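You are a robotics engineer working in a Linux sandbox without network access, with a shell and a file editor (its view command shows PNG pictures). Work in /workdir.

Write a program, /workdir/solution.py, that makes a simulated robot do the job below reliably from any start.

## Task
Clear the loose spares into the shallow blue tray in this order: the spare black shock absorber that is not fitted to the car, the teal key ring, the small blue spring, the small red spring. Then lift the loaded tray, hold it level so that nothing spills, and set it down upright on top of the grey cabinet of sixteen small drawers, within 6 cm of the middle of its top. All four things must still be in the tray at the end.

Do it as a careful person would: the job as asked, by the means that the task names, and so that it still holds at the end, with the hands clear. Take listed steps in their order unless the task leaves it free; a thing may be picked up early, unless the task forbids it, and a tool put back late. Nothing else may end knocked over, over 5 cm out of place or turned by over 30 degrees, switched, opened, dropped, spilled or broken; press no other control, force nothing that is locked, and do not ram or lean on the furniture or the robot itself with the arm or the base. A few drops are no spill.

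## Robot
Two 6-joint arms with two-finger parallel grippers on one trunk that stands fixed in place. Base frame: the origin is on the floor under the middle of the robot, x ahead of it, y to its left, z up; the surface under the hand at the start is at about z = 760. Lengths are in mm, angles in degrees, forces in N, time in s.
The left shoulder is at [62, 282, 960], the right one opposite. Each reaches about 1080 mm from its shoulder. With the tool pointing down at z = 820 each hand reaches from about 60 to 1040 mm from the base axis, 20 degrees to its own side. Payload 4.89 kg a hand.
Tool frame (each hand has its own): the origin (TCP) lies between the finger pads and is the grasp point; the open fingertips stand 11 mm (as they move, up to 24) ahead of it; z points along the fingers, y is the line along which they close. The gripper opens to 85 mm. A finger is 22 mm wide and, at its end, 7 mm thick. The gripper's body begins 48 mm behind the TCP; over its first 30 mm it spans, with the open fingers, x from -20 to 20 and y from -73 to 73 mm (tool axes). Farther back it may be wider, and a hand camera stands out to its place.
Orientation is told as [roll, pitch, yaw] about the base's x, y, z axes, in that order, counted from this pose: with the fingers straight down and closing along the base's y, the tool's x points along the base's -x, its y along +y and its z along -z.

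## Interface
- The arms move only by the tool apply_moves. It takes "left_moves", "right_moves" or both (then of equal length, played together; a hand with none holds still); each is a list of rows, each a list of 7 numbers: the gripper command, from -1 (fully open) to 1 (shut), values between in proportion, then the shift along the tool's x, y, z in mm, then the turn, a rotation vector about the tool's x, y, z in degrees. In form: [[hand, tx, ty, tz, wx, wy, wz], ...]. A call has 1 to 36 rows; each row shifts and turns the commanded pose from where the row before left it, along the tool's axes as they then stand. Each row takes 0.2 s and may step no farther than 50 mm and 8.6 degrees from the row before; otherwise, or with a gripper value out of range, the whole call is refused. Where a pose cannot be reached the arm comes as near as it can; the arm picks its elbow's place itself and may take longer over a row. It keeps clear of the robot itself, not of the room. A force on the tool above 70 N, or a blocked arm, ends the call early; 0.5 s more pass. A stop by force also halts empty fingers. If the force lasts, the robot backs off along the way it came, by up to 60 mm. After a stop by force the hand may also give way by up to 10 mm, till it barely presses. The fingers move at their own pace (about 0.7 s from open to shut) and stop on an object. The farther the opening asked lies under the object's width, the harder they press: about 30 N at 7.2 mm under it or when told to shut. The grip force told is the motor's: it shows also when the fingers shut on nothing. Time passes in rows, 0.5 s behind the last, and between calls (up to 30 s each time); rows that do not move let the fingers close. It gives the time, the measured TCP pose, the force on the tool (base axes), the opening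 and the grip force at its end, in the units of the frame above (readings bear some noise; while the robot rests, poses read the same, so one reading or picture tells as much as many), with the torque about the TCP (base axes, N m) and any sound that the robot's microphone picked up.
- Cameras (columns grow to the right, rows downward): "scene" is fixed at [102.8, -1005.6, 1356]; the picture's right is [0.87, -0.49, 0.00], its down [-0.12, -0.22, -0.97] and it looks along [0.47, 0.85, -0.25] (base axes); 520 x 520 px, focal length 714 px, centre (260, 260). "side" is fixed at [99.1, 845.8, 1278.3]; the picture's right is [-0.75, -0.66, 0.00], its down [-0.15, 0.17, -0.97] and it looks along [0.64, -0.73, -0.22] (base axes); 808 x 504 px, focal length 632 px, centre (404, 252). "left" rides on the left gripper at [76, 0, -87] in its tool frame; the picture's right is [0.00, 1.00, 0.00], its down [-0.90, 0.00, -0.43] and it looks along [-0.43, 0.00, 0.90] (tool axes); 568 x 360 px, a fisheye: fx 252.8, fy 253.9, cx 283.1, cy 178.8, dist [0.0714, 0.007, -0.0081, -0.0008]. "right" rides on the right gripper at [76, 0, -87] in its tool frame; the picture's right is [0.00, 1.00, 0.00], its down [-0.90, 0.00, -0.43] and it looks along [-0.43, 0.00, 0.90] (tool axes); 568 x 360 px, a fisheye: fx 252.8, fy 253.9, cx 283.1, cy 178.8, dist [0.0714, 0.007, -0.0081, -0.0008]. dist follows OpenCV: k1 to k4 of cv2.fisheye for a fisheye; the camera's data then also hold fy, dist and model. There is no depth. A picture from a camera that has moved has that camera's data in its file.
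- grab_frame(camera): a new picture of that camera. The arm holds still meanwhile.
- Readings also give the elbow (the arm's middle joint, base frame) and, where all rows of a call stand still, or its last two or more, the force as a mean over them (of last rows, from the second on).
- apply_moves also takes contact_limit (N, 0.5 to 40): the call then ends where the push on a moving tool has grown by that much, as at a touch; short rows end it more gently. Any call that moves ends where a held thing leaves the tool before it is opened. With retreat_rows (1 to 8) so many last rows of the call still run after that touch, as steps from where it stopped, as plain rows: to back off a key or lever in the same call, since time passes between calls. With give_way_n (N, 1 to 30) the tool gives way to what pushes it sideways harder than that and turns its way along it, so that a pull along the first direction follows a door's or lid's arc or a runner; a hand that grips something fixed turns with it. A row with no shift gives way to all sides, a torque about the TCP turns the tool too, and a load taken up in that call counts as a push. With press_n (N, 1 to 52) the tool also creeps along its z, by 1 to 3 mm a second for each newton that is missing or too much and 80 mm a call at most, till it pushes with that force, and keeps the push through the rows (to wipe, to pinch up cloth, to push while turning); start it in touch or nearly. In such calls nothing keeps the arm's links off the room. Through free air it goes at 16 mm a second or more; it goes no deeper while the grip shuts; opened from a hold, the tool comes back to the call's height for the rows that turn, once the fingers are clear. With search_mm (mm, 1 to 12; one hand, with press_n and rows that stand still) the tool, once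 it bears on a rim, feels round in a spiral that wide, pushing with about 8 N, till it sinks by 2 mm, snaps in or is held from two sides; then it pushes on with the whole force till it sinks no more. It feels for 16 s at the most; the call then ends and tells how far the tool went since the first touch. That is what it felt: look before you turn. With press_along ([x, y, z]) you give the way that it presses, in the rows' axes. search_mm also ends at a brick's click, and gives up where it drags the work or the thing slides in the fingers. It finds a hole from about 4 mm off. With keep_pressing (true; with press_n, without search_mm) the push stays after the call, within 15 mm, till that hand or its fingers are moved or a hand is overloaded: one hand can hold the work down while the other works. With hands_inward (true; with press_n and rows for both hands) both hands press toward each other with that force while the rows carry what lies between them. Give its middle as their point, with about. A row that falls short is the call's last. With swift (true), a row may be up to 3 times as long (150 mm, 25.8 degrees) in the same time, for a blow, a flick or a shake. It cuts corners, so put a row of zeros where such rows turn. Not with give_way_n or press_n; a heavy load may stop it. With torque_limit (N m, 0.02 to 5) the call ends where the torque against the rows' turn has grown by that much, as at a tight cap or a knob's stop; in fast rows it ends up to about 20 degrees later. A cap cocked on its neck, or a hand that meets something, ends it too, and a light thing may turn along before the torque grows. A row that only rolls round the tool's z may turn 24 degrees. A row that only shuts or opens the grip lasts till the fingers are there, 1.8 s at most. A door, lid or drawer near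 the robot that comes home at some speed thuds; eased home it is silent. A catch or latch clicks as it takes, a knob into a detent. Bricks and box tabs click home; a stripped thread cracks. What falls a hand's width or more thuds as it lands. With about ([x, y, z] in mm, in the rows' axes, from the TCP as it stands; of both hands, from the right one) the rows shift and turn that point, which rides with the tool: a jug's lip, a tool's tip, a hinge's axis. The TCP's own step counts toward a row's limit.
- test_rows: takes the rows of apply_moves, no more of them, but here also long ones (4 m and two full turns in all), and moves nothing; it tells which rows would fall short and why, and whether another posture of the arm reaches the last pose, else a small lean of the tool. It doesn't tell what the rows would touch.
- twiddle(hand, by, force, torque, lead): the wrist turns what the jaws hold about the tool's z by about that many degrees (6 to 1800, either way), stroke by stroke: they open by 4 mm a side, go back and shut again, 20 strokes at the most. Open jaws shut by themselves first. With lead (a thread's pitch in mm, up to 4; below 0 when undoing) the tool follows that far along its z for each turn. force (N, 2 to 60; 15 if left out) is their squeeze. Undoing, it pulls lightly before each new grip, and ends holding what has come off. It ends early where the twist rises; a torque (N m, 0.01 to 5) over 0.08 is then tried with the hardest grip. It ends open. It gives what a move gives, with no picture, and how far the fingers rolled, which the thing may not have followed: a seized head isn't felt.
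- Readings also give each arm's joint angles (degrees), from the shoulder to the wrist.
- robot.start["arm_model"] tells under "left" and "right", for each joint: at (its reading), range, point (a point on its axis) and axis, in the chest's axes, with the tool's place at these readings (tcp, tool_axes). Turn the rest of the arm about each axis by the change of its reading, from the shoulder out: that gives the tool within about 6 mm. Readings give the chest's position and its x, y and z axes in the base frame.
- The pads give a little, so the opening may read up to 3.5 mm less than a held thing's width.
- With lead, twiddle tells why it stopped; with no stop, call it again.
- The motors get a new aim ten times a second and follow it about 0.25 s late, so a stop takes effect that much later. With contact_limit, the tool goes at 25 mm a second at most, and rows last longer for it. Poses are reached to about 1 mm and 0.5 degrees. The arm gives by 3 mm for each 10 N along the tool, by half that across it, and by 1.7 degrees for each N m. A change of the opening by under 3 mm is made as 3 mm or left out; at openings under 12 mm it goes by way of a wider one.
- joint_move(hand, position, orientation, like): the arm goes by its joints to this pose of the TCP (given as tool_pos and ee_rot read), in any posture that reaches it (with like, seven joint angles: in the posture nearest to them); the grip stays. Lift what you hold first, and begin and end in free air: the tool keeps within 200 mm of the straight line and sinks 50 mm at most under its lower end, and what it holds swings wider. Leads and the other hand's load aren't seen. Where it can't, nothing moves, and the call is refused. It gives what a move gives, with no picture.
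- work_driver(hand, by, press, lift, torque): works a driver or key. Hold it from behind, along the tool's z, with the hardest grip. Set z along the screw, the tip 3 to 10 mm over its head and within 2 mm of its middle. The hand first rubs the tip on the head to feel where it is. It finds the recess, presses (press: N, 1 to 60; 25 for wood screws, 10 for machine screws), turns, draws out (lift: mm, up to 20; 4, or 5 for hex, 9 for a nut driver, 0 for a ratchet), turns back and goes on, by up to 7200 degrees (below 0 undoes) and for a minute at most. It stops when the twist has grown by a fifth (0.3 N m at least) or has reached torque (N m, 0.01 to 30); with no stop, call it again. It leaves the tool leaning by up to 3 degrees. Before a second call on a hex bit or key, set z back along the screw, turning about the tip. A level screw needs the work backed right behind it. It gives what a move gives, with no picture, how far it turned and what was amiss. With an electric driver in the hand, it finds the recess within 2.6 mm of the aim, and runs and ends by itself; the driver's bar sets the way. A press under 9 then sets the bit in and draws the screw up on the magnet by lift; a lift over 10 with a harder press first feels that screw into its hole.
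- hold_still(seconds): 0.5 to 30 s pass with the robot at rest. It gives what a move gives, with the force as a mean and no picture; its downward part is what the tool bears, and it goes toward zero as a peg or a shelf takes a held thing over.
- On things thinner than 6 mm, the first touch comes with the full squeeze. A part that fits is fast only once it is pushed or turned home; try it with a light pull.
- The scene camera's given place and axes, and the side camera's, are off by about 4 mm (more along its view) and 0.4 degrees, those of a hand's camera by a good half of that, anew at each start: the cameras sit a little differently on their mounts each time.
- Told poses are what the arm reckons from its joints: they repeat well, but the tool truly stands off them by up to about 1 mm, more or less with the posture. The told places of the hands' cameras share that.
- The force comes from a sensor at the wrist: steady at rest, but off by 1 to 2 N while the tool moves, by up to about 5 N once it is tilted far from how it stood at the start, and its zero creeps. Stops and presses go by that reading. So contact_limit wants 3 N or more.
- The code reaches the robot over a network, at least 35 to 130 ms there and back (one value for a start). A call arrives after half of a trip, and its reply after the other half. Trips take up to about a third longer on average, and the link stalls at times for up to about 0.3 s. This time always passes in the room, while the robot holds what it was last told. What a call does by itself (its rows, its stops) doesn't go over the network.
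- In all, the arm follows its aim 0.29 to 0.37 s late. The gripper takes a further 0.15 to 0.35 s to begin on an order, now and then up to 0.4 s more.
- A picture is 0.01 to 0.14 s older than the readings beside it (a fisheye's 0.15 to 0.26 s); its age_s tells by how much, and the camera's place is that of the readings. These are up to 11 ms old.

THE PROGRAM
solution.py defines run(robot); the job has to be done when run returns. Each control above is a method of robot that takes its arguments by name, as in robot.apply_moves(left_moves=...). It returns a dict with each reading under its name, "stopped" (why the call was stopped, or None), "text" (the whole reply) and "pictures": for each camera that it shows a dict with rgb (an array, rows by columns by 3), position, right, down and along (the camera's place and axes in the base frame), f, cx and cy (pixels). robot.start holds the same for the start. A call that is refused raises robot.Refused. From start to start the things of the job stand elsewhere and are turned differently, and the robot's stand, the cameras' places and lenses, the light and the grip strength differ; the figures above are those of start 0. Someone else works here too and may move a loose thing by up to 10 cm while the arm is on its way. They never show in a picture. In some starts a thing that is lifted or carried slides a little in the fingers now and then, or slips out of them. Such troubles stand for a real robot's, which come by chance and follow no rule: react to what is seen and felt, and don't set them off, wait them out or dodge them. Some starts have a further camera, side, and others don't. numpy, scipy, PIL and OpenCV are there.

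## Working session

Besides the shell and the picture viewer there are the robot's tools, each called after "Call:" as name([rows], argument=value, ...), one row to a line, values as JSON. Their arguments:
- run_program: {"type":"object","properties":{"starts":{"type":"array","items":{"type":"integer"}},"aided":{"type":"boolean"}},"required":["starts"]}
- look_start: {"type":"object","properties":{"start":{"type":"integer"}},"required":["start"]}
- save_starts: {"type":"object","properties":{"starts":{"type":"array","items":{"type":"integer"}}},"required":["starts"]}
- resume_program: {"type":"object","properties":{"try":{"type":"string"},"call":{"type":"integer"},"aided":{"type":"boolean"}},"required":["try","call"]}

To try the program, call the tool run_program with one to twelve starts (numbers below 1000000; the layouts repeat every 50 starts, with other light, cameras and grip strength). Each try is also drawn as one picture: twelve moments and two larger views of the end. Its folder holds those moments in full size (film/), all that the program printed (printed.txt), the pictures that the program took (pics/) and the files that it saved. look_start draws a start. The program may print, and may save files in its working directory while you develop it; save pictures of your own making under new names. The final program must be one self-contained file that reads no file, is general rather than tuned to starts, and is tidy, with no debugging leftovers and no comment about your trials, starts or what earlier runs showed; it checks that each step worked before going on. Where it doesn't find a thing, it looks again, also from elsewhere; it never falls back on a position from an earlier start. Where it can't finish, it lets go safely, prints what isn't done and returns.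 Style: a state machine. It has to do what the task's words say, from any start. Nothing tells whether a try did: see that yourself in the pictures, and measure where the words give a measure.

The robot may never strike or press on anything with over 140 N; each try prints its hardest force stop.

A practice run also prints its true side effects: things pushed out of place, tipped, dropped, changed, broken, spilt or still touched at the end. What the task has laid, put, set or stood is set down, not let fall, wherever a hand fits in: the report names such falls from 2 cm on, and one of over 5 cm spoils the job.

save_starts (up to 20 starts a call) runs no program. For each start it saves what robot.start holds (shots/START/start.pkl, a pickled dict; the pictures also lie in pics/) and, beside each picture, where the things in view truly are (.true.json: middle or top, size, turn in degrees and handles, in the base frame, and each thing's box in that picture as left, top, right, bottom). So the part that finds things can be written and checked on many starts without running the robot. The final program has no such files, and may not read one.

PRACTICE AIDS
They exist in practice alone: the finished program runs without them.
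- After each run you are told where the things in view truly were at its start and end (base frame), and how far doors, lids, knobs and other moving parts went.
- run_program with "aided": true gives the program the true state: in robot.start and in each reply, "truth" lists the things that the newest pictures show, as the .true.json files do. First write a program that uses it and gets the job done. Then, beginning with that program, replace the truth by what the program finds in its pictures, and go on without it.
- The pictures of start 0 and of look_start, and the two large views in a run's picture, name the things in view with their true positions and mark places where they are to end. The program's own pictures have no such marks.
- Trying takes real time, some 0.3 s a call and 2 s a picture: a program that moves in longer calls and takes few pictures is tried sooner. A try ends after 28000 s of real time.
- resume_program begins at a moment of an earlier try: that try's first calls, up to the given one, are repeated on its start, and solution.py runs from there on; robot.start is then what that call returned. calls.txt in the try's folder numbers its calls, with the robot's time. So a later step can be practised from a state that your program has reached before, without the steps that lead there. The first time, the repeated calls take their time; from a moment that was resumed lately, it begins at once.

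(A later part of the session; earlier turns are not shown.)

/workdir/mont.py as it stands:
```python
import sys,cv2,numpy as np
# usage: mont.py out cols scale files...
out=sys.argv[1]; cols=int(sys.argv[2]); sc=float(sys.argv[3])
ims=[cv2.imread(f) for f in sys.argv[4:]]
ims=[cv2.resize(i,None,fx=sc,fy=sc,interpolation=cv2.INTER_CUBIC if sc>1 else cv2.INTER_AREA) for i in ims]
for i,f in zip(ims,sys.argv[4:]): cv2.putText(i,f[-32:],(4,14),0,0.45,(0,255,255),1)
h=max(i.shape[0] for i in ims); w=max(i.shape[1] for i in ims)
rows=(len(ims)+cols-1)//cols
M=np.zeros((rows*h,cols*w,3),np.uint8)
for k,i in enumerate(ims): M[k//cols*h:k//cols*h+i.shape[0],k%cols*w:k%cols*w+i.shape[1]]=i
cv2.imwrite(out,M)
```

View /workdir/v/fin_a.png

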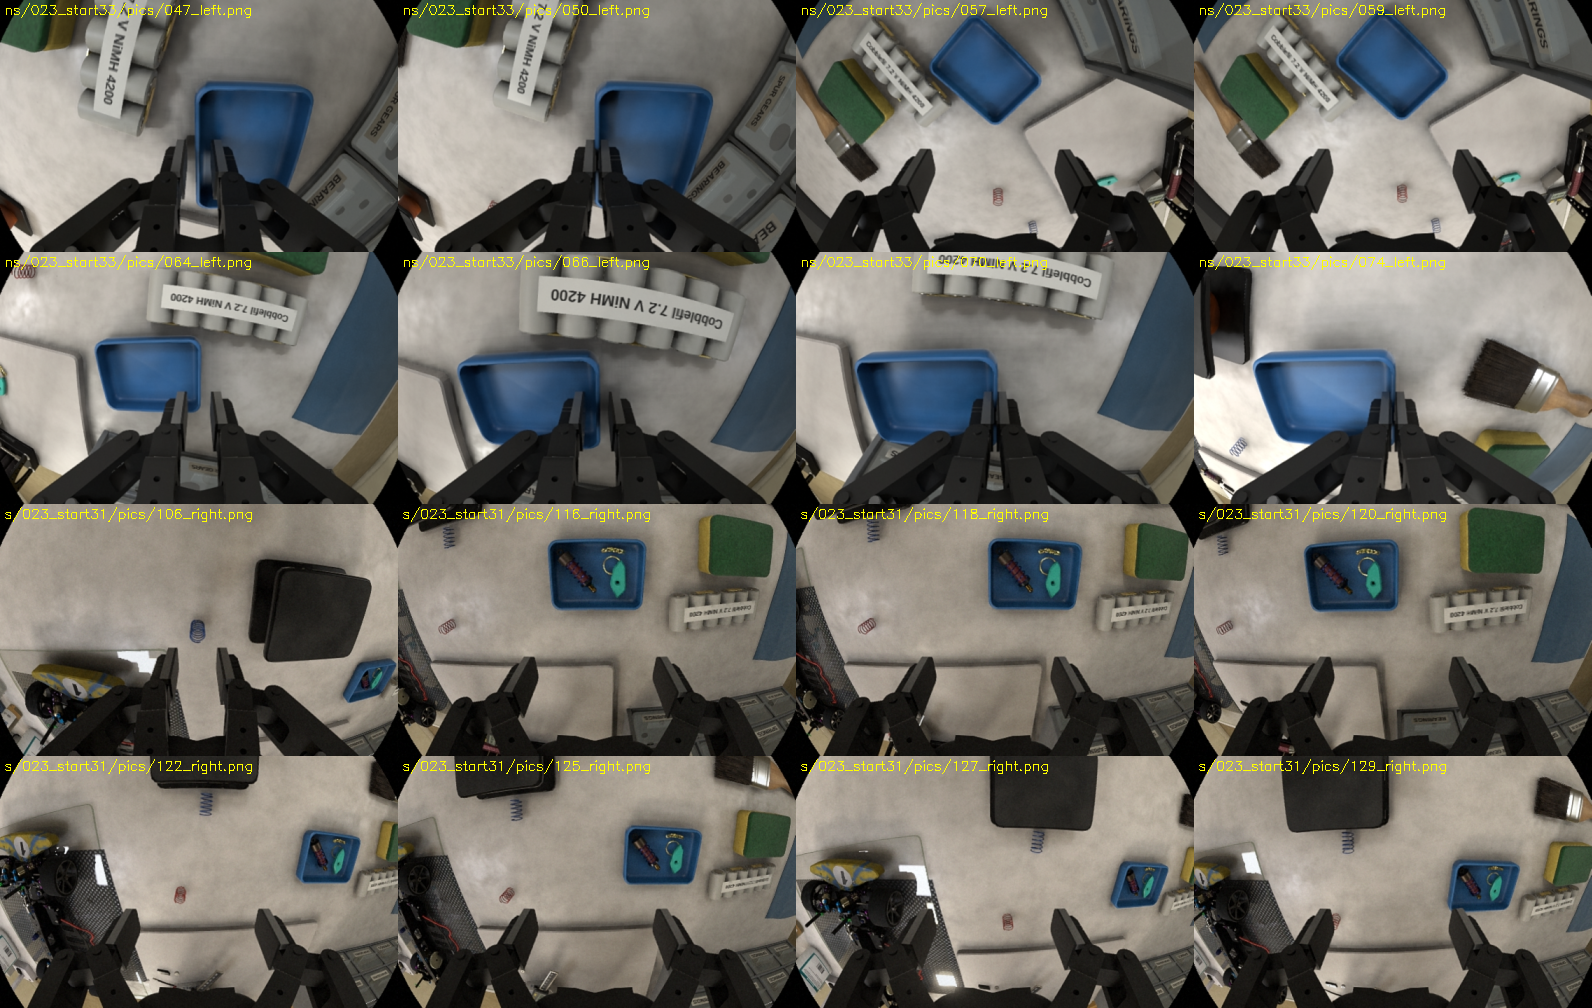

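View /workdir/v/fin_b.png

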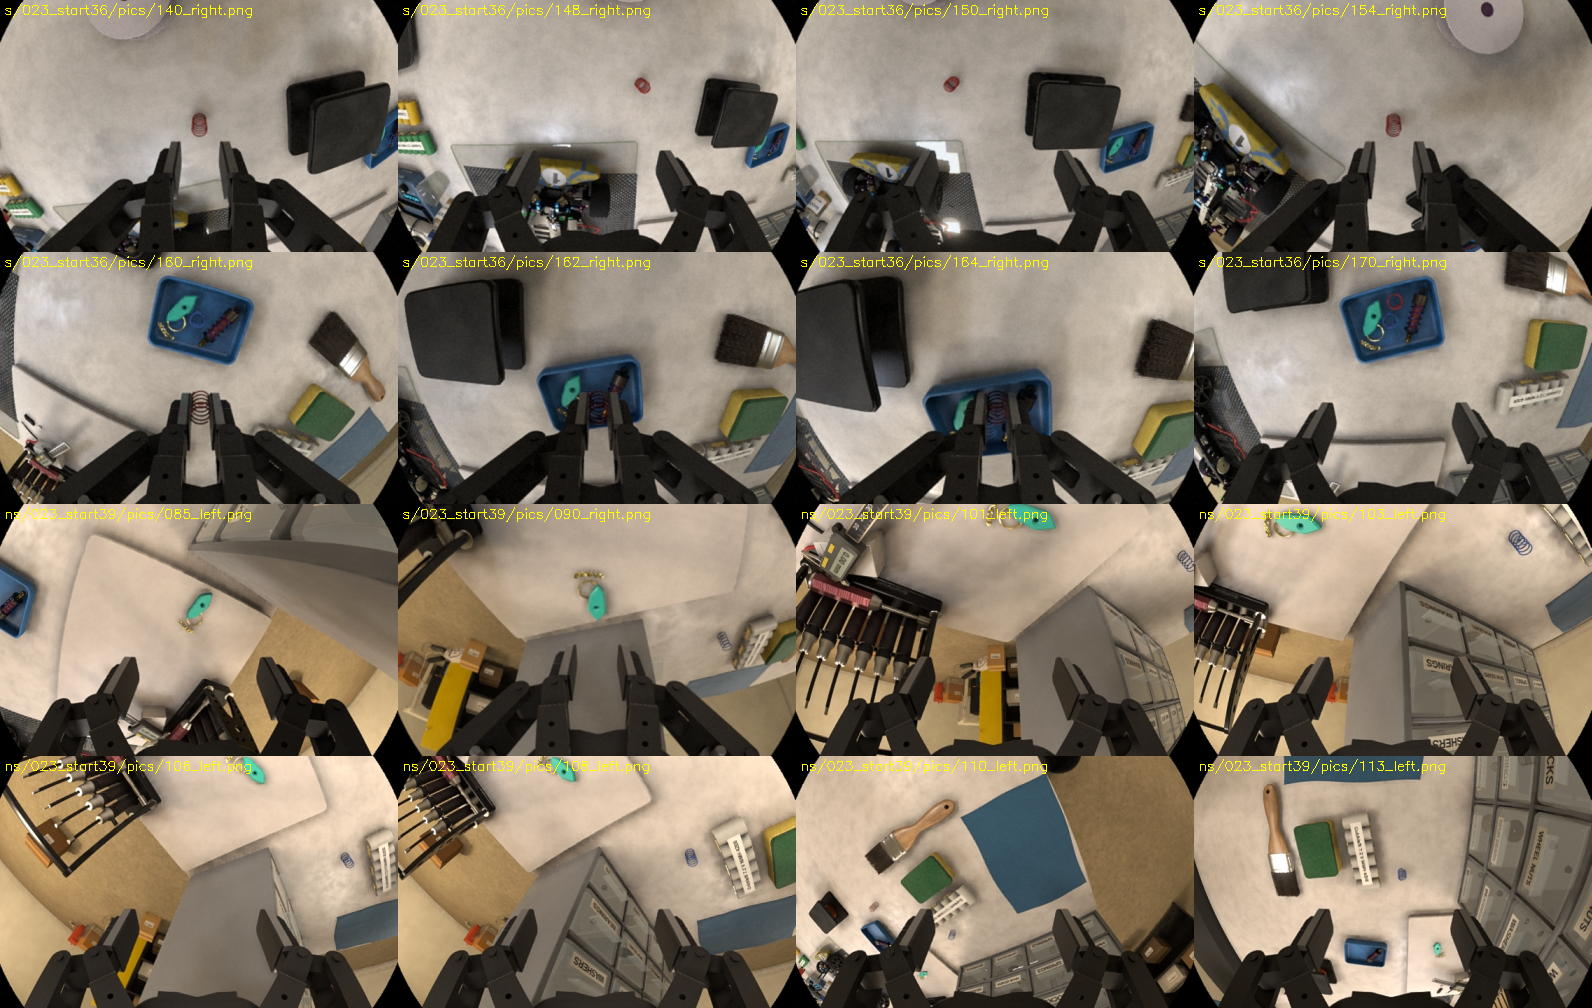

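Call:
run_program(starts=[40,41,42,43,44,45,46,47,48,49], aided=false)

```text
start 40: the program ran to its end; ended at 317 s after 153 calls; force stops 0; side effects: none; picture: runs/024_start40/film.png
truly, at the start (base frame, mm): shock absorber middle [884.0, -328.0, 781.0], turned -90.0 degrees; parts tray middle [714.0, -42.0, 770.0], turned -117.0 degrees; key ring middle [932.0, -66.0, 777.0], turned 115.0 degrees; shock spring middle [746.0, -172.0, 772.0], turned -24.0 degrees; shock spring middle [540.0, -360.0, 772.0], turned -34.0 degrees; small parts cabinet top top [985.0, 215.0, 1060.0], turned -90.0 degrees
truly, at the end (base frame, mm): shock absorber middle [957.0, 218.0, 1072.0], turned -50.0 degrees; parts tray middle [978.0, 215.0, 1070.0], turned 171.0 degrees; key ring middle [1000.0, 211.0, 1067.0], turned -91.0 degrees; shock spring middle [978.0, 226.0, 1076.0], turned -177.0 degrees; shock spring middle [941.0, 201.0, 1076.0], turned -79.0 degrees; small parts cabinet top top [985.0, 215.0, 1060.0], turned -90.0 degrees; wire spool middle [400.0, -400.0, 775.0], turned -90.0 degrees
truly, parts that move: drive pins drawer slides from 0 (shut) to 125 (open) mm: 0 at the start, 0 to 0 on the way, 0 at the end; upper wheel nuts drawer slides from 0 (shut) to 125 (open) mm: 0 at the start, 0 to 0 on the way, 0 at the end; upper screws drawer slides from 0 (shut) to 125 (open) mm: 0 at the start, 0 to 0 on the way, 0 at the end; upper washers drawer slides from 0 (shut) to 125 (open) mm: 0 at the start, 0 to 0 on the way, 0 at the end; shocks drawer slides from 0 (shut) to 125 (open) mm: 0 at the start, 0 to 0 on the way, 0 at the end; lower wheel nuts drawer slides from 0 (shut) to 125 (open) mm: 0 at the start, 0 to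 0 on the way, 0 at the end; lower screws drawer slides from 0 (shut) to 125 (open) mm: 0 at the start, 0 to 0 on the way, 0 at the end; upper pinions drawer slides from 0 (shut) to 125 (open) mm: 0 at the start, 0 to 0 on the way, 0 at the end
Done: the loaded tray stands 8 mm from the middle of the cabinet's top.

start 41: the program ran to its end; ended at 305 s after 150 calls; force stops 0; side effects: none; picture: runs/024_start41/film.png
truly, at the start (base frame, mm): shock absorber middle [834.0, -228.0, 781.0], turned -90.0 degrees; parts tray middle [515.0, 40.0, 770.0], turned 20.0 degrees; key ring middle [796.0, 11.0, 777.0], turned -34.0 degrees; shock spring middle [635.0, -24.0, 772.0], turned 171.0 degrees; shock spring middle [689.0, -29.0, 772.0], turned -2.0 degrees; small parts cabinet top top [935.0, 315.0, 1060.0], turned -90.0 degrees
truly, at the end (base frame, mm): shock absorber middle [954.0, 316.0, 1072.0], turned -121.0 degrees; parts tray middle [935.0, 313.0, 1070.0], turned 0.0 degrees; key ring middle [919.0, 317.0, 1067.0], turned 36.0 degrees; shock spring middle [900.0, 327.0, 1076.0], turned -158.0 degrees; shock spring middle [967.0, 295.0, 1076.0], turned -29.0 degrees; small parts cabinet top top [935.0, 315.0, 1060.0], turned -90.0 degrees; wire spool middle [350.0, -300.0, 775.0], turned -90.0 degrees
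truly, parts that move: upper wheel nuts drawer slides from 0 (shut) to 125 (open) mm: 0 at the start, 0 to 0 on the way, 0 at the end; upper washers drawer slides from 0 (shut) to 125 (open) mm: 0 at the start, 0 to 0 on the way, 0 at the end; drive pins drawer slides from 0 (shut) to 125 (open) mm: 0 at the start, 0 to 0 on the way, 0 at the end; lower wheel nuts drawer slides from 0 (shut) to 125 (open) mm: 0 at the start, 0 to 0 on the way, 0 at the end; upper screws drawer slides from 0 (shut) to 125 (open) mm: 0 at the start, 0 to 0 on the way, 0 at the end; lower washers drawer slides from 0 (shut) to 125 (open) mm: 0 at the start, 0 to 0 on the way, 0 at the end; shocks drawer slides from 0 (shut) to 125 (open) mm: 0 at the start, 0 to 0 on the way, 0 at the end; lower screws drawer slides from 0 (shut) to 125 (open) mm: 0 at the start, 0 to 0 on the way, 0 at the end
Done: the loaded tray stands 1 mm from the middle of the cabinet's top.

start 42: the program ran to its end; ended at 347 s after 163 calls; force stops 0; side effects: none; picture: runs/024_start42/film.png
truly, at the start (base frame, mm): shock absorber middle [834.0, -278.0, 781.0], turned -90.0 degrees; parts tray middle [560.0, -25.0, 770.0], turned 80.0 degrees; key ring middle [877.0, -119.0, 777.0], turned 155.0 degrees; shock spring middle [462.0, -60.0, 772.0], turned -157.0 degrees; shock spring middle [562.0, -263.0, 772.0], turned 60.0 degrees; small parts cabinet top top [935.0, 265.0, 1060.0], turned -90.0 degrees
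truly, at the end (base frame, mm): shock absorber middle [955.0, 256.0, 1072.0], turned 127.0 degrees; parts tray middle [935.0, 264.0, 1070.0], turned 169.0 degrees; key ring middle [917.0, 267.0, 1067.0], turned 75.0 degrees; shock spring middle [900.0, 265.0, 1076.0], turned -16.0 degrees; shock spring middle [971.0, 280.0, 1076.0], turned 152.0 degrees; small parts cabinet top top [935.0, 265.0, 1060.0], turned -90.0 degrees; wire spool middle [350.0, -350.0, 775.0], turned -90.0 degrees
truly, parts that move: upper wheel nuts drawer slides from 0 (shut) to 125 (open) mm: 0 at the start, 0 to 0 on the way, 0 at the end; drive pins drawer slides from 0 (shut) to 125 (open) mm: 0 at the start, 0 to 0 on the way, 0 at the end; upper washers drawer slides from 0 (shut) to 125 (open) mm: 0 at the start, 0 to 0 on the way, 0 at the end; upper screws drawer slides from 0 (shut) to 125 (open) mm: 0 at the start, 0 to 0 on the way, 0 at the end; lower wheel nuts drawer slides from 0 (shut) to 125 (open) mm: 0 at the start, 0 to 0 on the way, 0 at the end; shocks drawer slides from 0 (shut) to 125 (open) mm: 0 at the start, 0 to 0 on the way, 0 at the end; lower washers drawer slides from 0 (shut) to 125 (open) mm: 0 at the start, 0 to 0 on the way, 0 at the end; lower screws drawer slides from 0 (shut) to 125 (open) mm: 0 at the start, 0 to 0 on the way, 0 at the end
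Done: the loaded tray stands 2 mm from the middle of the cabinet's top.

start 43: the program ran to its end; ended at 392 s after 187 calls; force stops 0; side effects: none; picture: runs/024_start43/film.png
truly, at the start (base frame, mm): shock absorber middle [834.0, -278.0, 781.0], turned -90.0 degrees; parts tray middle [776.0, 151.0, 770.0], turned -78.0 degrees; key ring middle [841.0, 3.0, 777.0], turned 132.0 degrees; shock spring middle [726.0, -266.0, 772.0], turned -86.0 degrees; shock spring middle [627.0, -289.0, 772.0], turned 32.0 degrees; small parts cabinet top top [935.0, 265.0, 1060.0], turned -90.0 degrees
truly, at the end (base frame, mm): shock absorber middle [954.0, 261.0, 1072.0], turned 58.0 degrees; parts tray middle [936.0, 264.0, 1070.0], turned 0.0 degrees; key ring middle [918.0, 267.0, 1067.0], turned 43.0 degrees; shock spring middle [901.0, 274.0, 1076.0], turned -86.0 degrees; shock spring middle [968.0, 244.0, 1076.0], turned 82.0 degrees; small parts cabinet top top [935.0, 265.0, 1060.0], turned -90.0 degrees; wire spool middle [350.0, -350.0, 775.0], turned -90.0 degrees
truly, parts that move: upper wheel nuts drawer slides from 0 (shut) to 125 (open) mm: 0 at the start, 0 to 0 on the way, 0 at the end; drive pins drawer slides from 0 (shut) to 125 (open) mm: 0 at the start, 0 to 0 on the way, 0 at the end; upper washers drawer slides from 0 (shut) to 125 (open) mm: 0 at the start, 0 to 0 on the way, 0 at the end; upper screws drawer slides from 0 (shut) to 125 (open) mm: 0 at the start, 0 to 0 on the way, 0 at the end; lower wheel nuts drawer slides from 0 (shut) to 125 (open) mm: 0 at the start, 0 to 0 on the way, 0 at the end; shocks drawer slides from 0 (shut) to 125 (open) mm: 0 at the start, 0 to 0 on the way, 0 at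 the end; lower washers drawer slides from 0 (shut) to 125 (open) mm: 0 at the start, 0 to 0 on the way, 0 at the end; lower screws drawer slides from 0 (shut) to 125 (open) mm: 0 at the start, 0 to 0 on the way, 0 at the end
Setback: the red spring does not show under the hand.
Done: the loaded tray stands 0 mm from the middle of the cabinet's top.

start 44: the program ran to its end; ended at 331 s after 171 calls; force stops 0; side effects: none; picture: runs/024_start44/film.png
truly, at the start (base frame, mm): shock absorber middle [834.0, -278.0, 781.0], turned -90.0 degrees; parts tray middle [674.0, -69.0, 770.0], turned -28.0 degrees; key ring middle [824.0, 8.0, 777.0], turned -45.0 degrees; shock spring middle [585.0, -139.0, 772.0], turned -117.0 degrees; shock spring middle [440.0, -187.0, 772.0], turned -68.0 degrees; small parts cabinet top top [935.0, 265.0, 1060.0], turned -90.0 degrees
truly, at the end (base frame, mm): shock absorber middle [914.0, 265.0, 1072.0], turned 48.0 degrees; parts tray middle [935.0, 263.0, 1070.0], turned -10.0 degrees; key ring middle [952.0, 262.0, 1067.0], turned 92.0 degrees; shock spring middle [933.0, 253.0, 1076.0], turned 177.0 degrees; shock spring middle [905.0, 287.0, 1076.0], turned -28.0 degrees; small parts cabinet top top [935.0, 265.0, 1060.0], turned -90.0 degrees; wire spool middle [350.0, -350.0, 775.0], turned -90.0 degrees
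truly, parts that move: upper wheel nuts drawer slides from 0 (shut) to 125 (open) mm: 0 at the start, 0 to 0 on the way, 0 at the end; drive pins drawer slides from 0 (shut) to 125 (open) mm: 0 at the start, 0 to 0 on the way, 0 at the end; upper washers drawer slides from 0 (shut) to 125 (open) mm: 0 at the start, 0 to 0 on the way, 0 at the end; upper screws drawer slides from 0 (shut) to 125 (open) mm: 0 at the start, 0 to 0 on the way, 0 at the end; lower wheel nuts drawer slides from 0 (shut) to 125 (open) mm: 0 at the start, 0 to 0 on the way, 0 at the end; shocks drawer slides from 0 (shut) to 125 (open) mm: 0 at the start, 0 to 0 on the way, 0 at the end; lower washers drawer slides from 0 (shut) to 125 (open) mm: 0 at the start, 0 to 0 on the way, 0 at the end; lower screws drawer slides from 0 (shut) to 125 (open) mm: 0 at the start, 0 to 0 on the way, 0 at the end
Setback: the red spring does not show under the hand.
Done: the loaded tray stands 0 mm from the middle of the cabinet's top.

start 45: the program ran to its end; ended at 297 s after 149 calls; force stops 0; side effects: none; picture: runs/024_start45/film.png
truly, at the start (base frame, mm): shock absorber middle [834.0, -278.0, 781.0], turned -90.0 degrees; parts tray middle [670.0, 14.0, 770.0], turned -12.0 degrees; key ring middle [858.0, -5.0, 777.0], turned -37.0 degrees; shock spring middle [580.0, 87.0, 772.0], turned 149.0 degrees; shock spring middle [630.0, -135.0, 772.0], turned -158.0 degrees; small parts cabinet top top [935.0, 265.0, 1060.0], turned -90.0 degrees
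truly, at the end (base frame, mm): shock absorber middle [951.0, 261.0, 1072.0], turned 48.0 degrees; parts tray middle [933.0, 265.0, 1070.0], turned -10.0 degrees; key ring middle [918.0, 270.0, 1067.0], turned 24.0 degrees; shock spring middle [905.0, 284.0, 1076.0], turned 108.0 degrees; shock spring middle [965.0, 242.0, 1076.0], turned -159.0 degrees; small parts cabinet top top [935.0, 265.0, 1060.0], turned -90.0 degrees; wire spool middle [350.0, -350.0, 775.0], turned -90.0 degrees
truly, parts that move: upper wheel nuts drawer slides from 0 (shut) to 125 (open) mm: 0 at the start, 0 to 0 on the way, 0 at the end; drive pins drawer slides from 0 (shut) to 125 (open) mm: 0 at the start, 0 to 0 on the way, 0 at the end; upper washers drawer slides from 0 (shut) to 125 (open) mm: 0 at the start, 0 to 0 on the way, 0 at the end; upper screws drawer slides from 0 (shut) to 125 (open) mm: 0 at the start, 0 to 0 on the way, 0 at the end; lower wheel nuts drawer slides from 0 (shut) to 125 (open) mm: 0 at the start, 0 to 0 on the way, 0 at the end; shocks drawer slides from 0 (shut) to 125 (open) mm: 0 at the start, 0 to 0 on the way, 0 at the end; lower washers drawer slides from 0 (shut) to 125 (open) mm: 0 at the start, 0 to 0 on the way, 0 at the end; lower screws drawer slides from 0 (shut) to 125 (open) mm: 0 at the start, 0 to 0 on the way, 0 at the end
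Done: the loaded tray stands 1 mm from the middle of the cabinet's top.

start 46: the program ran to its end; ended at 312 s after 151 calls; force stops 0; side effects: none; picture: runs/024_start46/film.png
truly, at the start (base frame, mm): shock absorber middle [834.0, -228.0, 781.0], turned -90.0 degrees; parts tray middle [599.0, 3.0, 770.0], turned -73.0 degrees; key ring middle [859.0, -63.0, 777.0], turned -168.0 degrees; shock spring middle [729.0, 150.0, 772.0], turned -114.0 degrees; shock spring middle [553.0, -286.0, 772.0], turned -62.0 degrees; small parts cabinet top top [935.0, 315.0, 1060.0], turned -90.0 degrees
truly, at the end (base frame, mm): shock absorber middle [917.0, 312.0, 1072.0], turned 138.0 degrees; parts tray middle [937.0, 314.0, 1070.0], turned 0.0 degrees; key ring middle [960.0, 315.0, 1067.0], turned -79.0 degrees; shock spring middle [935.0, 325.0, 1076.0], turned -50.0 degrees; shock spring middle [902.0, 295.0, 1076.0], turned 28.0 degrees; small parts cabinet top top [935.0, 315.0, 1060.0], turned -90.0 degrees; wire spool middle [350.0, -300.0, 775.0], turned -90.0 degrees
truly, parts that move: upper wheel nuts drawer slides from 0 (shut) to 125 (open) mm: 0 at the start, 0 to 0 on the way, 0 at the end; upper washers drawer slides from 0 (shut) to 125 (open) mm: 0 at the start, 0 to 0 on the way, 0 at the end; drive pins drawer slides from 0 (shut) to 125 (open) mm: 0 at the start, 0 to 0 on the way, 0 at the end; lower wheel nuts drawer slides from 0 (shut) to 125 (open) mm: 0 at the start, 0 to 0 on the way, 0 at the end; upper screws drawer slides from 0 (shut) to 125 (open) mm: 0 at the start, 0 to 0 on the way, 0 at the end; lower washers drawer slides from 0 (shut) to 125 (open) mm: 0 at the start, 0 to 0 on the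 way, 0 at the end; shocks drawer slides from 0 (shut) to 125 (open) mm: 0 at the start, 0 to 0 on the way, 0 at the end; lower screws drawer slides from 0 (shut) to 125 (open) mm: 0 at the start, 0 to 0 on the way, 0 at the end
Done: the loaded tray stands 2 mm from the middle of the cabinet's top.

start 47: the program ran to its end; ended at 262 s after 140 calls; force stops 0; side effects: none; picture: runs/024_start47/film.png
truly, at the start (base frame, mm): shock absorber middle [834.0, -278.0, 781.0], turned -90.0 degrees; parts tray middle [479.0, -25.0, 770.0], turned -75.0 degrees; key ring middle [821.0, -70.0, 777.0], turned 49.0 degrees; shock spring middle [715.0, -278.0, 772.0], turned 157.0 degrees; shock spring middle [614.0, -24.0, 772.0], turned 7.0 degrees; small parts cabinet top top [935.0, 265.0, 1060.0], turned -90.0 degrees
truly, at the end (base frame, mm): shock absorber middle [956.0, 261.0, 1072.0], turned 137.0 degrees; parts tray middle [933.0, 264.0, 1070.0], turned -1.0 degrees; key ring middle [912.0, 268.0, 1067.0], turned 95.0 degrees; shock spring middle [937.0, 247.0, 1076.0], turned -78.0 degrees; shock spring middle [968.0, 283.0, 1076.0], turned 74.0 degrees; small parts cabinet top top [935.0, 265.0, 1060.0], turned -90.0 degrees; wire spool middle [350.0, -350.0, 775.0], turned -90.0 degrees
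truly, parts that move: upper wheel nuts drawer slides from 0 (shut) to 125 (open) mm: 0 at the start, 0 to 0 on the way, 0 at the end; drive pins drawer slides from 0 (shut) to 125 (open) mm: 0 at the start, 0 to 0 on the way, 0 at the end; upper washers drawer slides from 0 (shut) to 125 (open) mm: 0 at the start, 0 to 0 on the way, 0 at the end; upper screws drawer slides from 0 (shut) to 125 (open) mm: 0 at the start, 0 to 0 on the way, 0 at the end; lower wheel nuts drawer slides from 0 (shut) to 125 (open) mm: 0 at the start, 0 to 0 on the way, 0 at the end; shocks drawer slides from 0 (shut) to 125 (open) mm: 0 at the start, 0 to 0 on the way, 0 at the end; lower washers drawer slides from 0 (shut) to 125 (open) mm: 0 at the start, 0 to 0 on the way, 0 at the end; lower screws drawer slides from 0 (shut) to 125 (open) mm: 0 at the start, 0 to 0 on the way, 0 at the end
Done: the loaded tray stands 1 mm from the middle of the cabinet's top.

start 48: the program ran to its end; ended at 445 s after 201 calls; force stops 0; side effects: none; picture: runs/024_start48/film.png
truly, at the start (base frame, mm): shock absorber middle [834.0, -278.0, 781.0], turned -90.0 degrees; parts tray middle [602.0, -19.0, 770.0], turned -98.0 degrees; key ring middle [918.0, 3.0, 777.0], turned 126.0 degrees; shock spring middle [711.0, -228.0, 772.0], turned 166.0 degrees; shock spring middle [593.0, -118.0, 772.0], turned 42.0 degrees; small parts cabinet top top [935.0, 265.0, 1060.0], turned -90.0 degrees
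truly, at the end (base frame, mm): shock absorber middle [918.0, 262.0, 1072.0], turned 138.0 degrees; parts tray middle [935.0, 264.0, 1070.0], turned 0.0 degrees; key ring middle [957.0, 265.0, 1067.0], turned -84.0 degrees; shock spring middle [931.0, 285.0, 1076.0], turned -70.0 degrees; shock spring middle [902.0, 245.0, 1076.0], turned 160.0 degrees; small parts cabinet top top [935.0, 265.0, 1060.0], turned -90.0 degrees; wire spool middle [350.0, -350.0, 775.0], turned -90.0 degrees
truly, parts that move: upper wheel nuts drawer slides from 0 (shut) to 125 (open) mm: 0 at the start, 0 to 0 on the way, 0 at the end; drive pins drawer slides from 0 (shut) to 125 (open) mm: 0 at the start, 0 to 0 on the way, 0 at the end; upper washers drawer slides from 0 (shut) to 125 (open) mm: 0 at the start, 0 to 0 on the way, 0 at the end; upper screws drawer slides from 0 (shut) to 125 (open) mm: 0 at the start, 0 to 0 on the way, 0 at the end; lower wheel nuts drawer slides from 0 (shut) to 125 (open) mm: 0 at the start, 0 to 0 on the way, 0 at the end; shocks drawer slides from 0 (shut) to 125 (open) mm: 0 at the start, 0 to 0 on the way, 0 at the end; lower washers drawer slides from 0 (shut) to 125 (open) mm: 0 at the start, 0 to 0 on the way, 0 at the end; lower screws drawer slides from 0 (shut) to 125 (open) mm: 0 at the start, 0 to 0 on the way, 0 at the end
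Setback: the fingertips did not come down on the key ring.
Done: the loaded tray stands 0 mm from the middle of the cabinet's top.

start 49: the program ran to its end; ended at 289 s after 147 calls; force stops 0; side effects: none; picture: runs/024_start49/film.png
truly, at the start (base frame, mm): shock absorber middle [834.0, -228.0, 781.0], turned -90.0 degrees; parts tray middle [688.0, -19.0, 770.0], turned 107.0 degrees; key ring middle [785.0, -32.0, 777.0], turned -97.0 degrees; shock spring middle [567.0, -3.0, 772.0], turned -33.0 degrees; shock spring middle [708.0, -161.0, 772.0], turned -179.0 degrees; small parts cabinet top top [935.0, 315.0, 1060.0], turned -90.0 degrees
truly, at the end (base frame, mm): shock absorber middle [915.0, 314.0, 1072.0], turned -42.0 degrees; parts tray middle [936.0, 316.0, 1070.0], turned 180.0 degrees; key ring middle [957.0, 315.0, 1067.0], turned -84.0 degrees; shock spring middle [933.0, 327.0, 1076.0], turned 38.0 degrees; shock spring middle [902.0, 294.0, 1076.0], turned -89.0 degrees; small parts cabinet top top [935.0, 315.0, 1060.0], turned -90.0 degrees; wire spool middle [350.0, -300.0, 775.0], turned -90.0 degrees
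truly, parts that move: upper wheel nuts drawer slides from 0 (shut) to 125 (open) mm: 0 at the start, 0 to 0 on the way, 0 at the end; upper washers drawer slides from 0 (shut) to 125 (open) mm: 0 at the start, 0 to 0 on the way, 0 at the end; drive pins drawer slides from 0 (shut) to 125 (open) mm: 0 at the start, 0 to 0 on the way, 0 at the end; lower wheel nuts drawer slides from 0 (shut) to 125 (open) mm: 0 at the start, 0 to 0 on the way, 0 at the end; upper screws drawer slides from 0 (shut) to 125 (open) mm: 0 at the start, 0 to 0 on the way, 0 at the end; lower washers drawer slides from 0 (shut) to 125 (open) mm: 0 at the start, 0 to 0 on the way, 0 at the end; shocks drawer slides from 0 (shut) to 125 (open) mm: 0 at the start, 0 to 0 on the way, 0 at the end; lower screws drawer slides from 0 (shut) to 125 (open) mm: 0 at the start, 0 to 0 on the way, 0 at the end
Done: the loaded tray stands 0 mm from the middle of the cabinet's top.
```

```bash
cd /workdir && python - <<'EOF'
import numpy as np
E={40:([957,218,1072],[978,215,1070],171,[1000,211,1067],[978,226,1076],[941,201,1076],[985,215]),
41:([954,316,1072],[935,313,1070],0,[919,317,1067],[900,327,1076],[967,295,1076],[935,315]),
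42:([955,256,1072],[935,264,1070],169,[917,267,1067],[900,265,1076],[971,280,1076],[935,265]),
43:([954,261,1072],[936,264,1070],0,[918,267,1067],[901,274,1076],[968,244,1076],[935,265]),
44:([914,265,1072],[935,263,1070],-10,[952,262,1067],[933,253,1076],[905,287,1076],[935,265]),
45:([951,261,1072],[933,265,1070],-10,[918,270,1067],[905,284,1076],[965,242,1076],[935,265]),
46:([917,312,1072],[937,314,1070],0,[960,315,1067],[935,325,1076],[902,295,1076],[935,315]),
47:([956,261,1072],[933,264,1070],-1,[912,268,1067],[937,247,1076],[968,283,1076],[935,265]),
48:([918,262,1072],[935,264,1070],0,[957,265,1067],[931,285,1076],[902,245,1076],[935,265]),
49:([915,314,1072],[936,316,1070],180,[957,315,1067],[933,327,1076],[902,294,1076],[935,315])}
for s,(sh,tr,yaw,k,a,b,c) in E.items():
    y=np.radians(yaw);R=np.array([[np.cos(y),-np.sin(y)],[np.sin(y),np.cos(y)]])
    loc=[((np.array(p[:2])-tr[:2])@R).round().astype(int).tolist()+[p[2]-1060] for p in (sh,k,a,b)]
    print(s,'off %.0f'%np.linalg.norm(np.array(tr[:2])-c),loc,all(abs(l[0])<47 and abs(l[1])<34.5 and l[2]<20 for l in loc))
EOF
F=""; for d in runs/023_start3* runs/024_start4*; do F="$F $(ls $d/pics/*.png | tail -1)"; done; python mont.py v/fin_c.png 5 0.6 $F
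for s in 43 44 48; do echo $s; ls runs/024_start$s/pics | grep png | tr '\n' ' '; echo; done; md5sum solution.py runs/024_start49/solution.py runs/023_start30/solution.py
```

```text
40 off 7 [[21, 0, 12], [-22, 1, 7], [2, -11, 16], [34, 20, 16]] True
41 off 2 [[19, 3, 12], [-16, 4, 7], [-35, 14, 16], [32, -18, 16]] True
42 off 1 [[-21, 4, 12], [18, 0, 7], [35, 6, 16], [-32, -23, 16]] True
43 off 1 [[18, -3, 12], [-18, 3, 7], [-35, 10, 16], [32, -20, 16]] True
44 off 2 [[-21, -2, 12], [17, 2, 7], [0, -10, 16], [-34, 18, 16]] True
45 off 2 [[18, -1, 12], [-16, 2, 7], [-31, 14, 16], [36, -17, 16]] True
46 off 2 [[-20, -2, 12], [23, 1, 7], [-2, 11, 16], [-35, -19, 16]] True
47 off 2 [[23, -3, 12], [-21, 4, 7], [4, -17, 16], [35, 20, 16]] True
48 off 1 [[-17, -2, 12], [22, 1, 7], [-4, 21, 16], [-33, -19, 16]] True
49 off 1 [[21, 2, 12], [-21, 1, 7], [3, -11, 16], [34, 22, 16]] True
43
000_left.png 000_right.png 000_scene.png 000_side.png 002_right.png 004_left.png 007_left.png 009_left.png 012_left.png 014_left.png 017_left.png 019_left.png 022_left.png 026_right.png 028_right.png 031_right.png 033_right.png 036_right.png 039_right.png 046_left.png 048_left.png 052_left.png 055_left.png 064_left.png 068_right.png 070_right.png 073_right.png 076_right.png 079_right.png 087_right.png 089_right.png 092_right.png 097_right.png 100_right.png 102_right.png 104_right.png 108_left.png 113_right.png 120_right.png 123_right.png 125_right.png 131_right.png 133_right.png 135_right.png 137_right.png 140_right.png 143_right.png 149_right.png 151_right.png 154_right.png 159_right.png 161_right.png 163_right.png 166_right.png 168_right.png 171_right.png 175_right.png 177_right.png 179_right.png 181_right.png 184_right.png 190_right.png 192_right.png 194_right.png 200_right.png 203_left.png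 205_left.png 208_left.png 211_left.png 213_left.png 215_left.png 221_left.png 
44
000_left.png 000_right.png 000_scene.png 000_side.png 002_right.png 004_left.png 007_left.png 009_left.png 012_left.png 014_left.png 017_left.png 019_left.png 022_left.png 026_right.png 028_right.png 031_right.png 033_right.png 036_right.png 039_right.png 041_right.png 044_right.png 048_right.png 052_right.png 060_right.png 063_right.png 065_right.png 071_right.png 074_right.png 076_right.png 079_right.png 083_left.png 088_right.png 095_right.png 098_right.png 100_right.png 106_right.png 108_right.png 110_right.png 113_right.png 115_right.png 119_right.png 125_right.png 127_right.png 130_right.png 135_right.png 137_right.png 140_right.png 142_right.png 144_right.png 148_right.png 151_right.png 153_right.png 155_right.png 158_right.png 160_right.png 162_right.png 167_left.png 173_left.png 175_left.png 177_left.png 182_left.png 185_left.png 187_left.png 189_left.png 192_left.png 195_left.png 197_left.png 202_left.png 
48
000_left.png 000_right.png 000_scene.png 000_side.png 002_right.png 005_left.png 007_left.png 009_left.png 012_left.png 015_left.png 017_left.png 020_left.png 022_left.png 026_right.png 029_right.png 031_right.png 034_right.png 036_right.png 039_right.png 041_right.png 044_right.png 047_right.png 051_right.png 059_right.png 062_right.png 064_right.png 070_right.png 073_right.png 075_right.png 086_right.png 088_right.png 091_right.png 093_right.png 097_right.png 099_right.png 109_right.png 111_right.png 114_right.png 116_right.png 126_right.png 128_right.png 131_right.png 133_right.png 143_right.png 145_right.png 148_right.png 155_right.png 157_right.png 160_right.png 165_right.png 167_right.png 169_right.png 173_right.png 178_right.png 180_right.png 183_right.png 188_right.png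 190_right.png 192_right.png 194_right.png 197_right.png 200_right.png 205_right.png 208_right.png 210_right.png 215_right.png 219_left.png 221_left.png 223_left.png 226_left.png 228_left.png 231_left.png 236_left.png 
1fe01c74ab7a821c4553e4c7eb98396c  solution.py
1fe01c74ab7a821c4553e4c7eb98396c  runs/024_start49/solution.py
1fe01c74ab7a821c4553e4c7eb98396c  runs/023_start30/solution.py
```

View /workdir/v/fin_c.png

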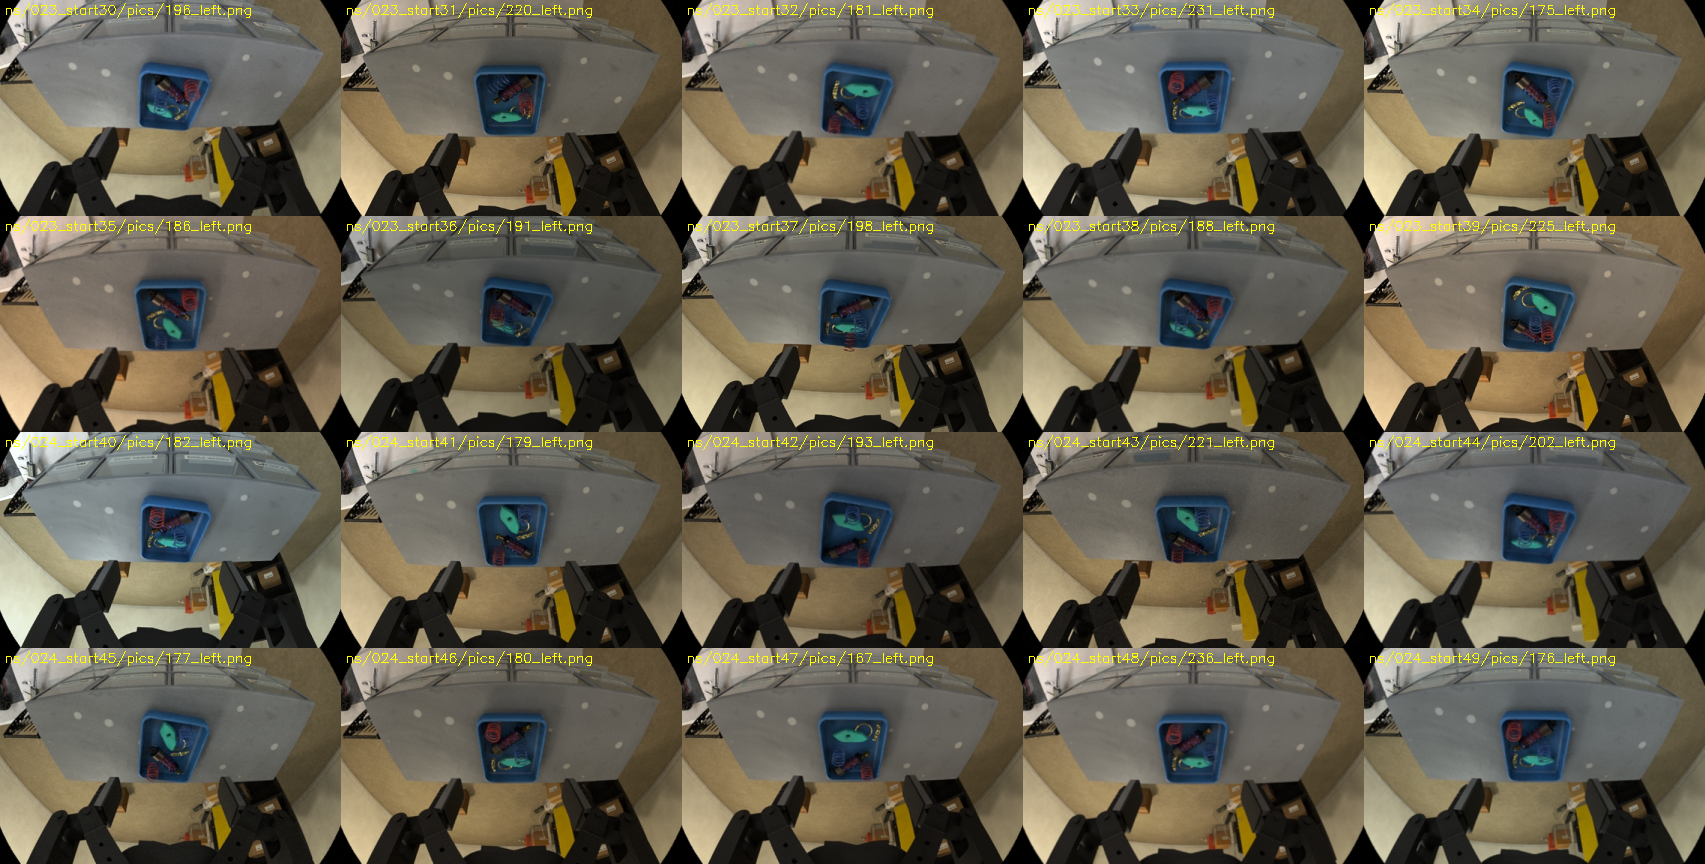

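```bash
cd /workdir && A=runs/023_start37/pics; B=runs/024_start43/pics; C=runs/024_start44/pics; D=runs/024_start48/pics; python mont.py v/fin_d.png 4 0.75 $(ls $A/*.png | tail -9 | sed -n '1p;2p;5p;9p') $B/168_right.png $B/171_right.png $B/175_right.png $B/177_right.png $C/142_right.png $C/144_right.png $C/148_right.png $C/151_right.png $D/075_right.png $D/093_right.png $D/116_right.png $D/145_right.png; python - <<'EOF'
import cv2,glob
fs=sorted(glob.glob('/workdir/runs/023_start37/pics/*.png'))
i=cv2.imread(fs[-1]); cv2.imwrite('/workdir/v/fin_e.png',cv2.resize(i[90:240,210:370],None,fx=4,fy=4,interpolation=cv2.INTER_CUBIC))
EOF
```

```text
(no output)
```

View /workdir/v/fin_d.png

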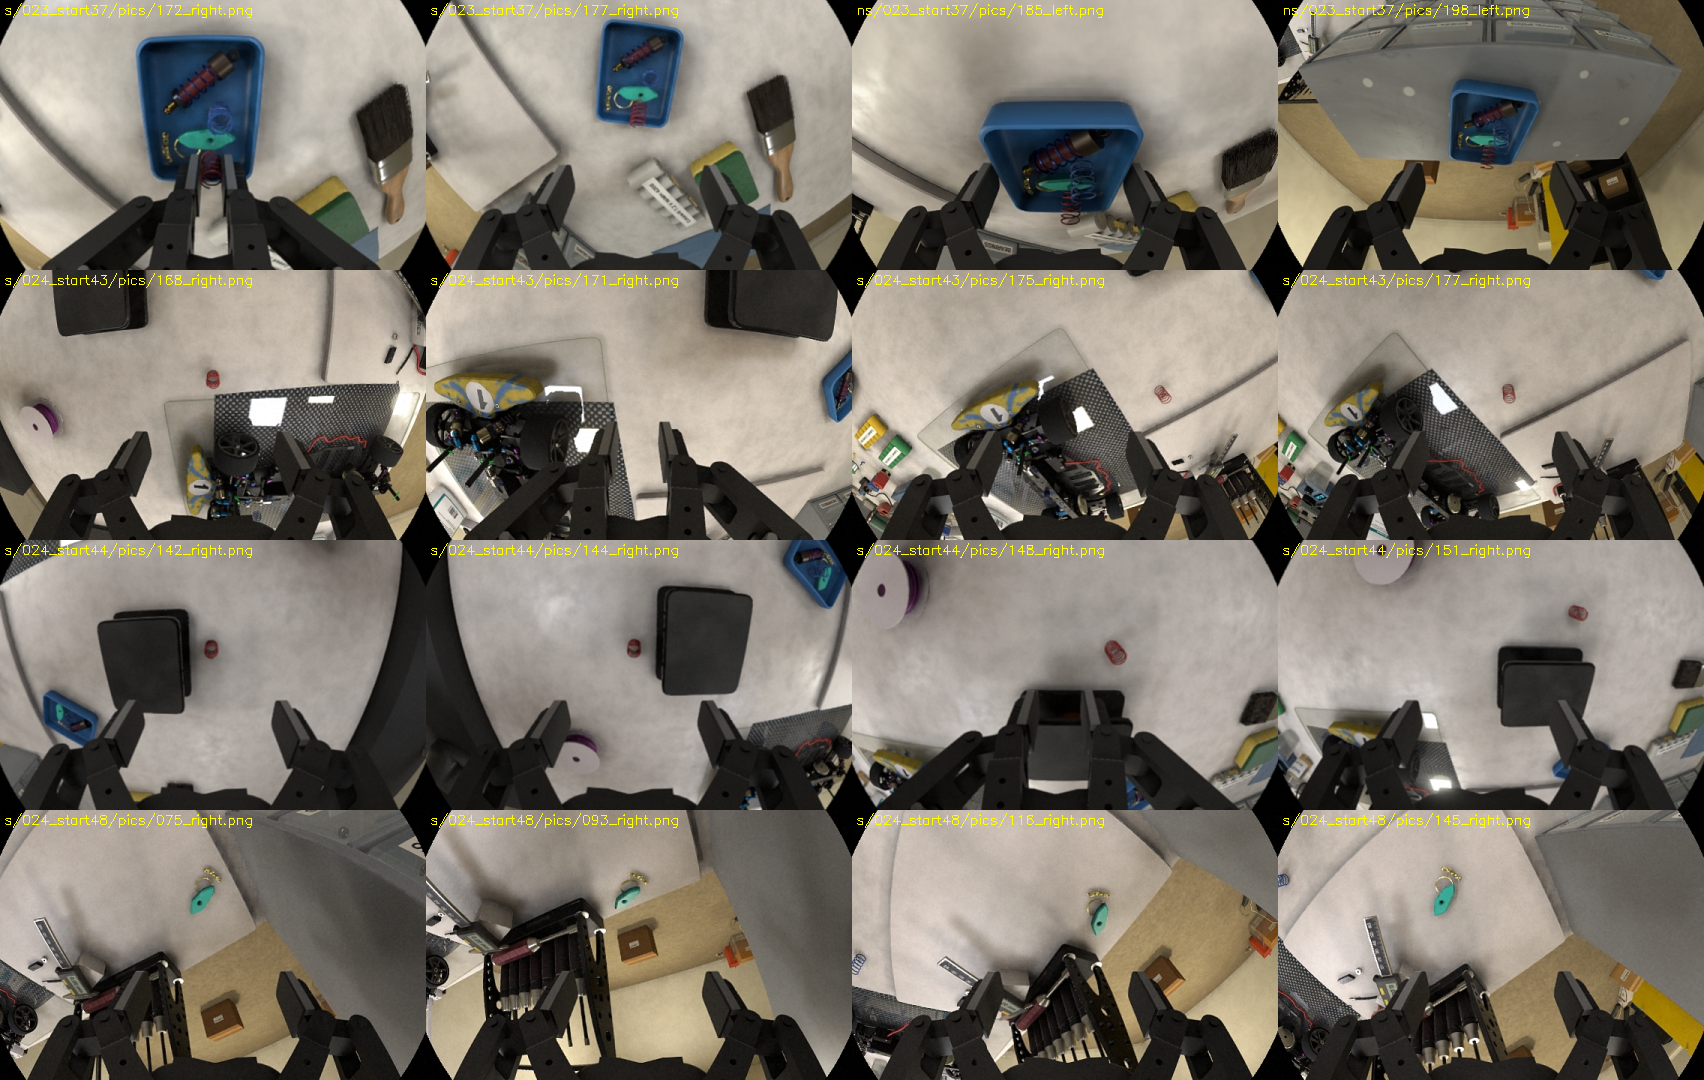

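View /workdir/v/fin_e.png

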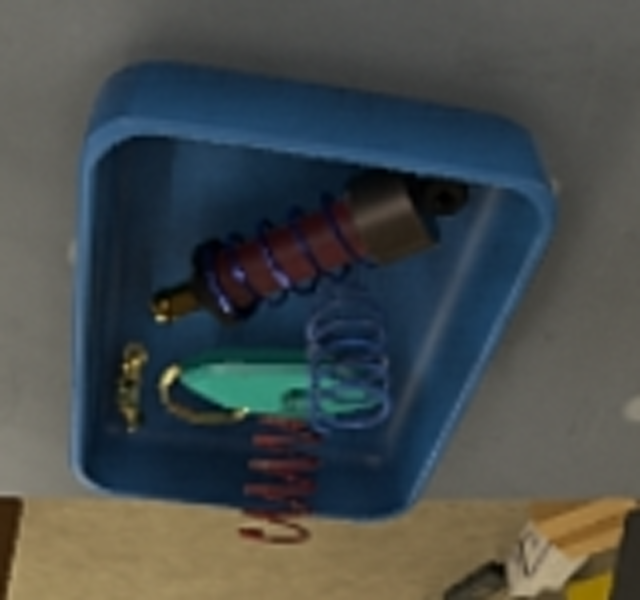

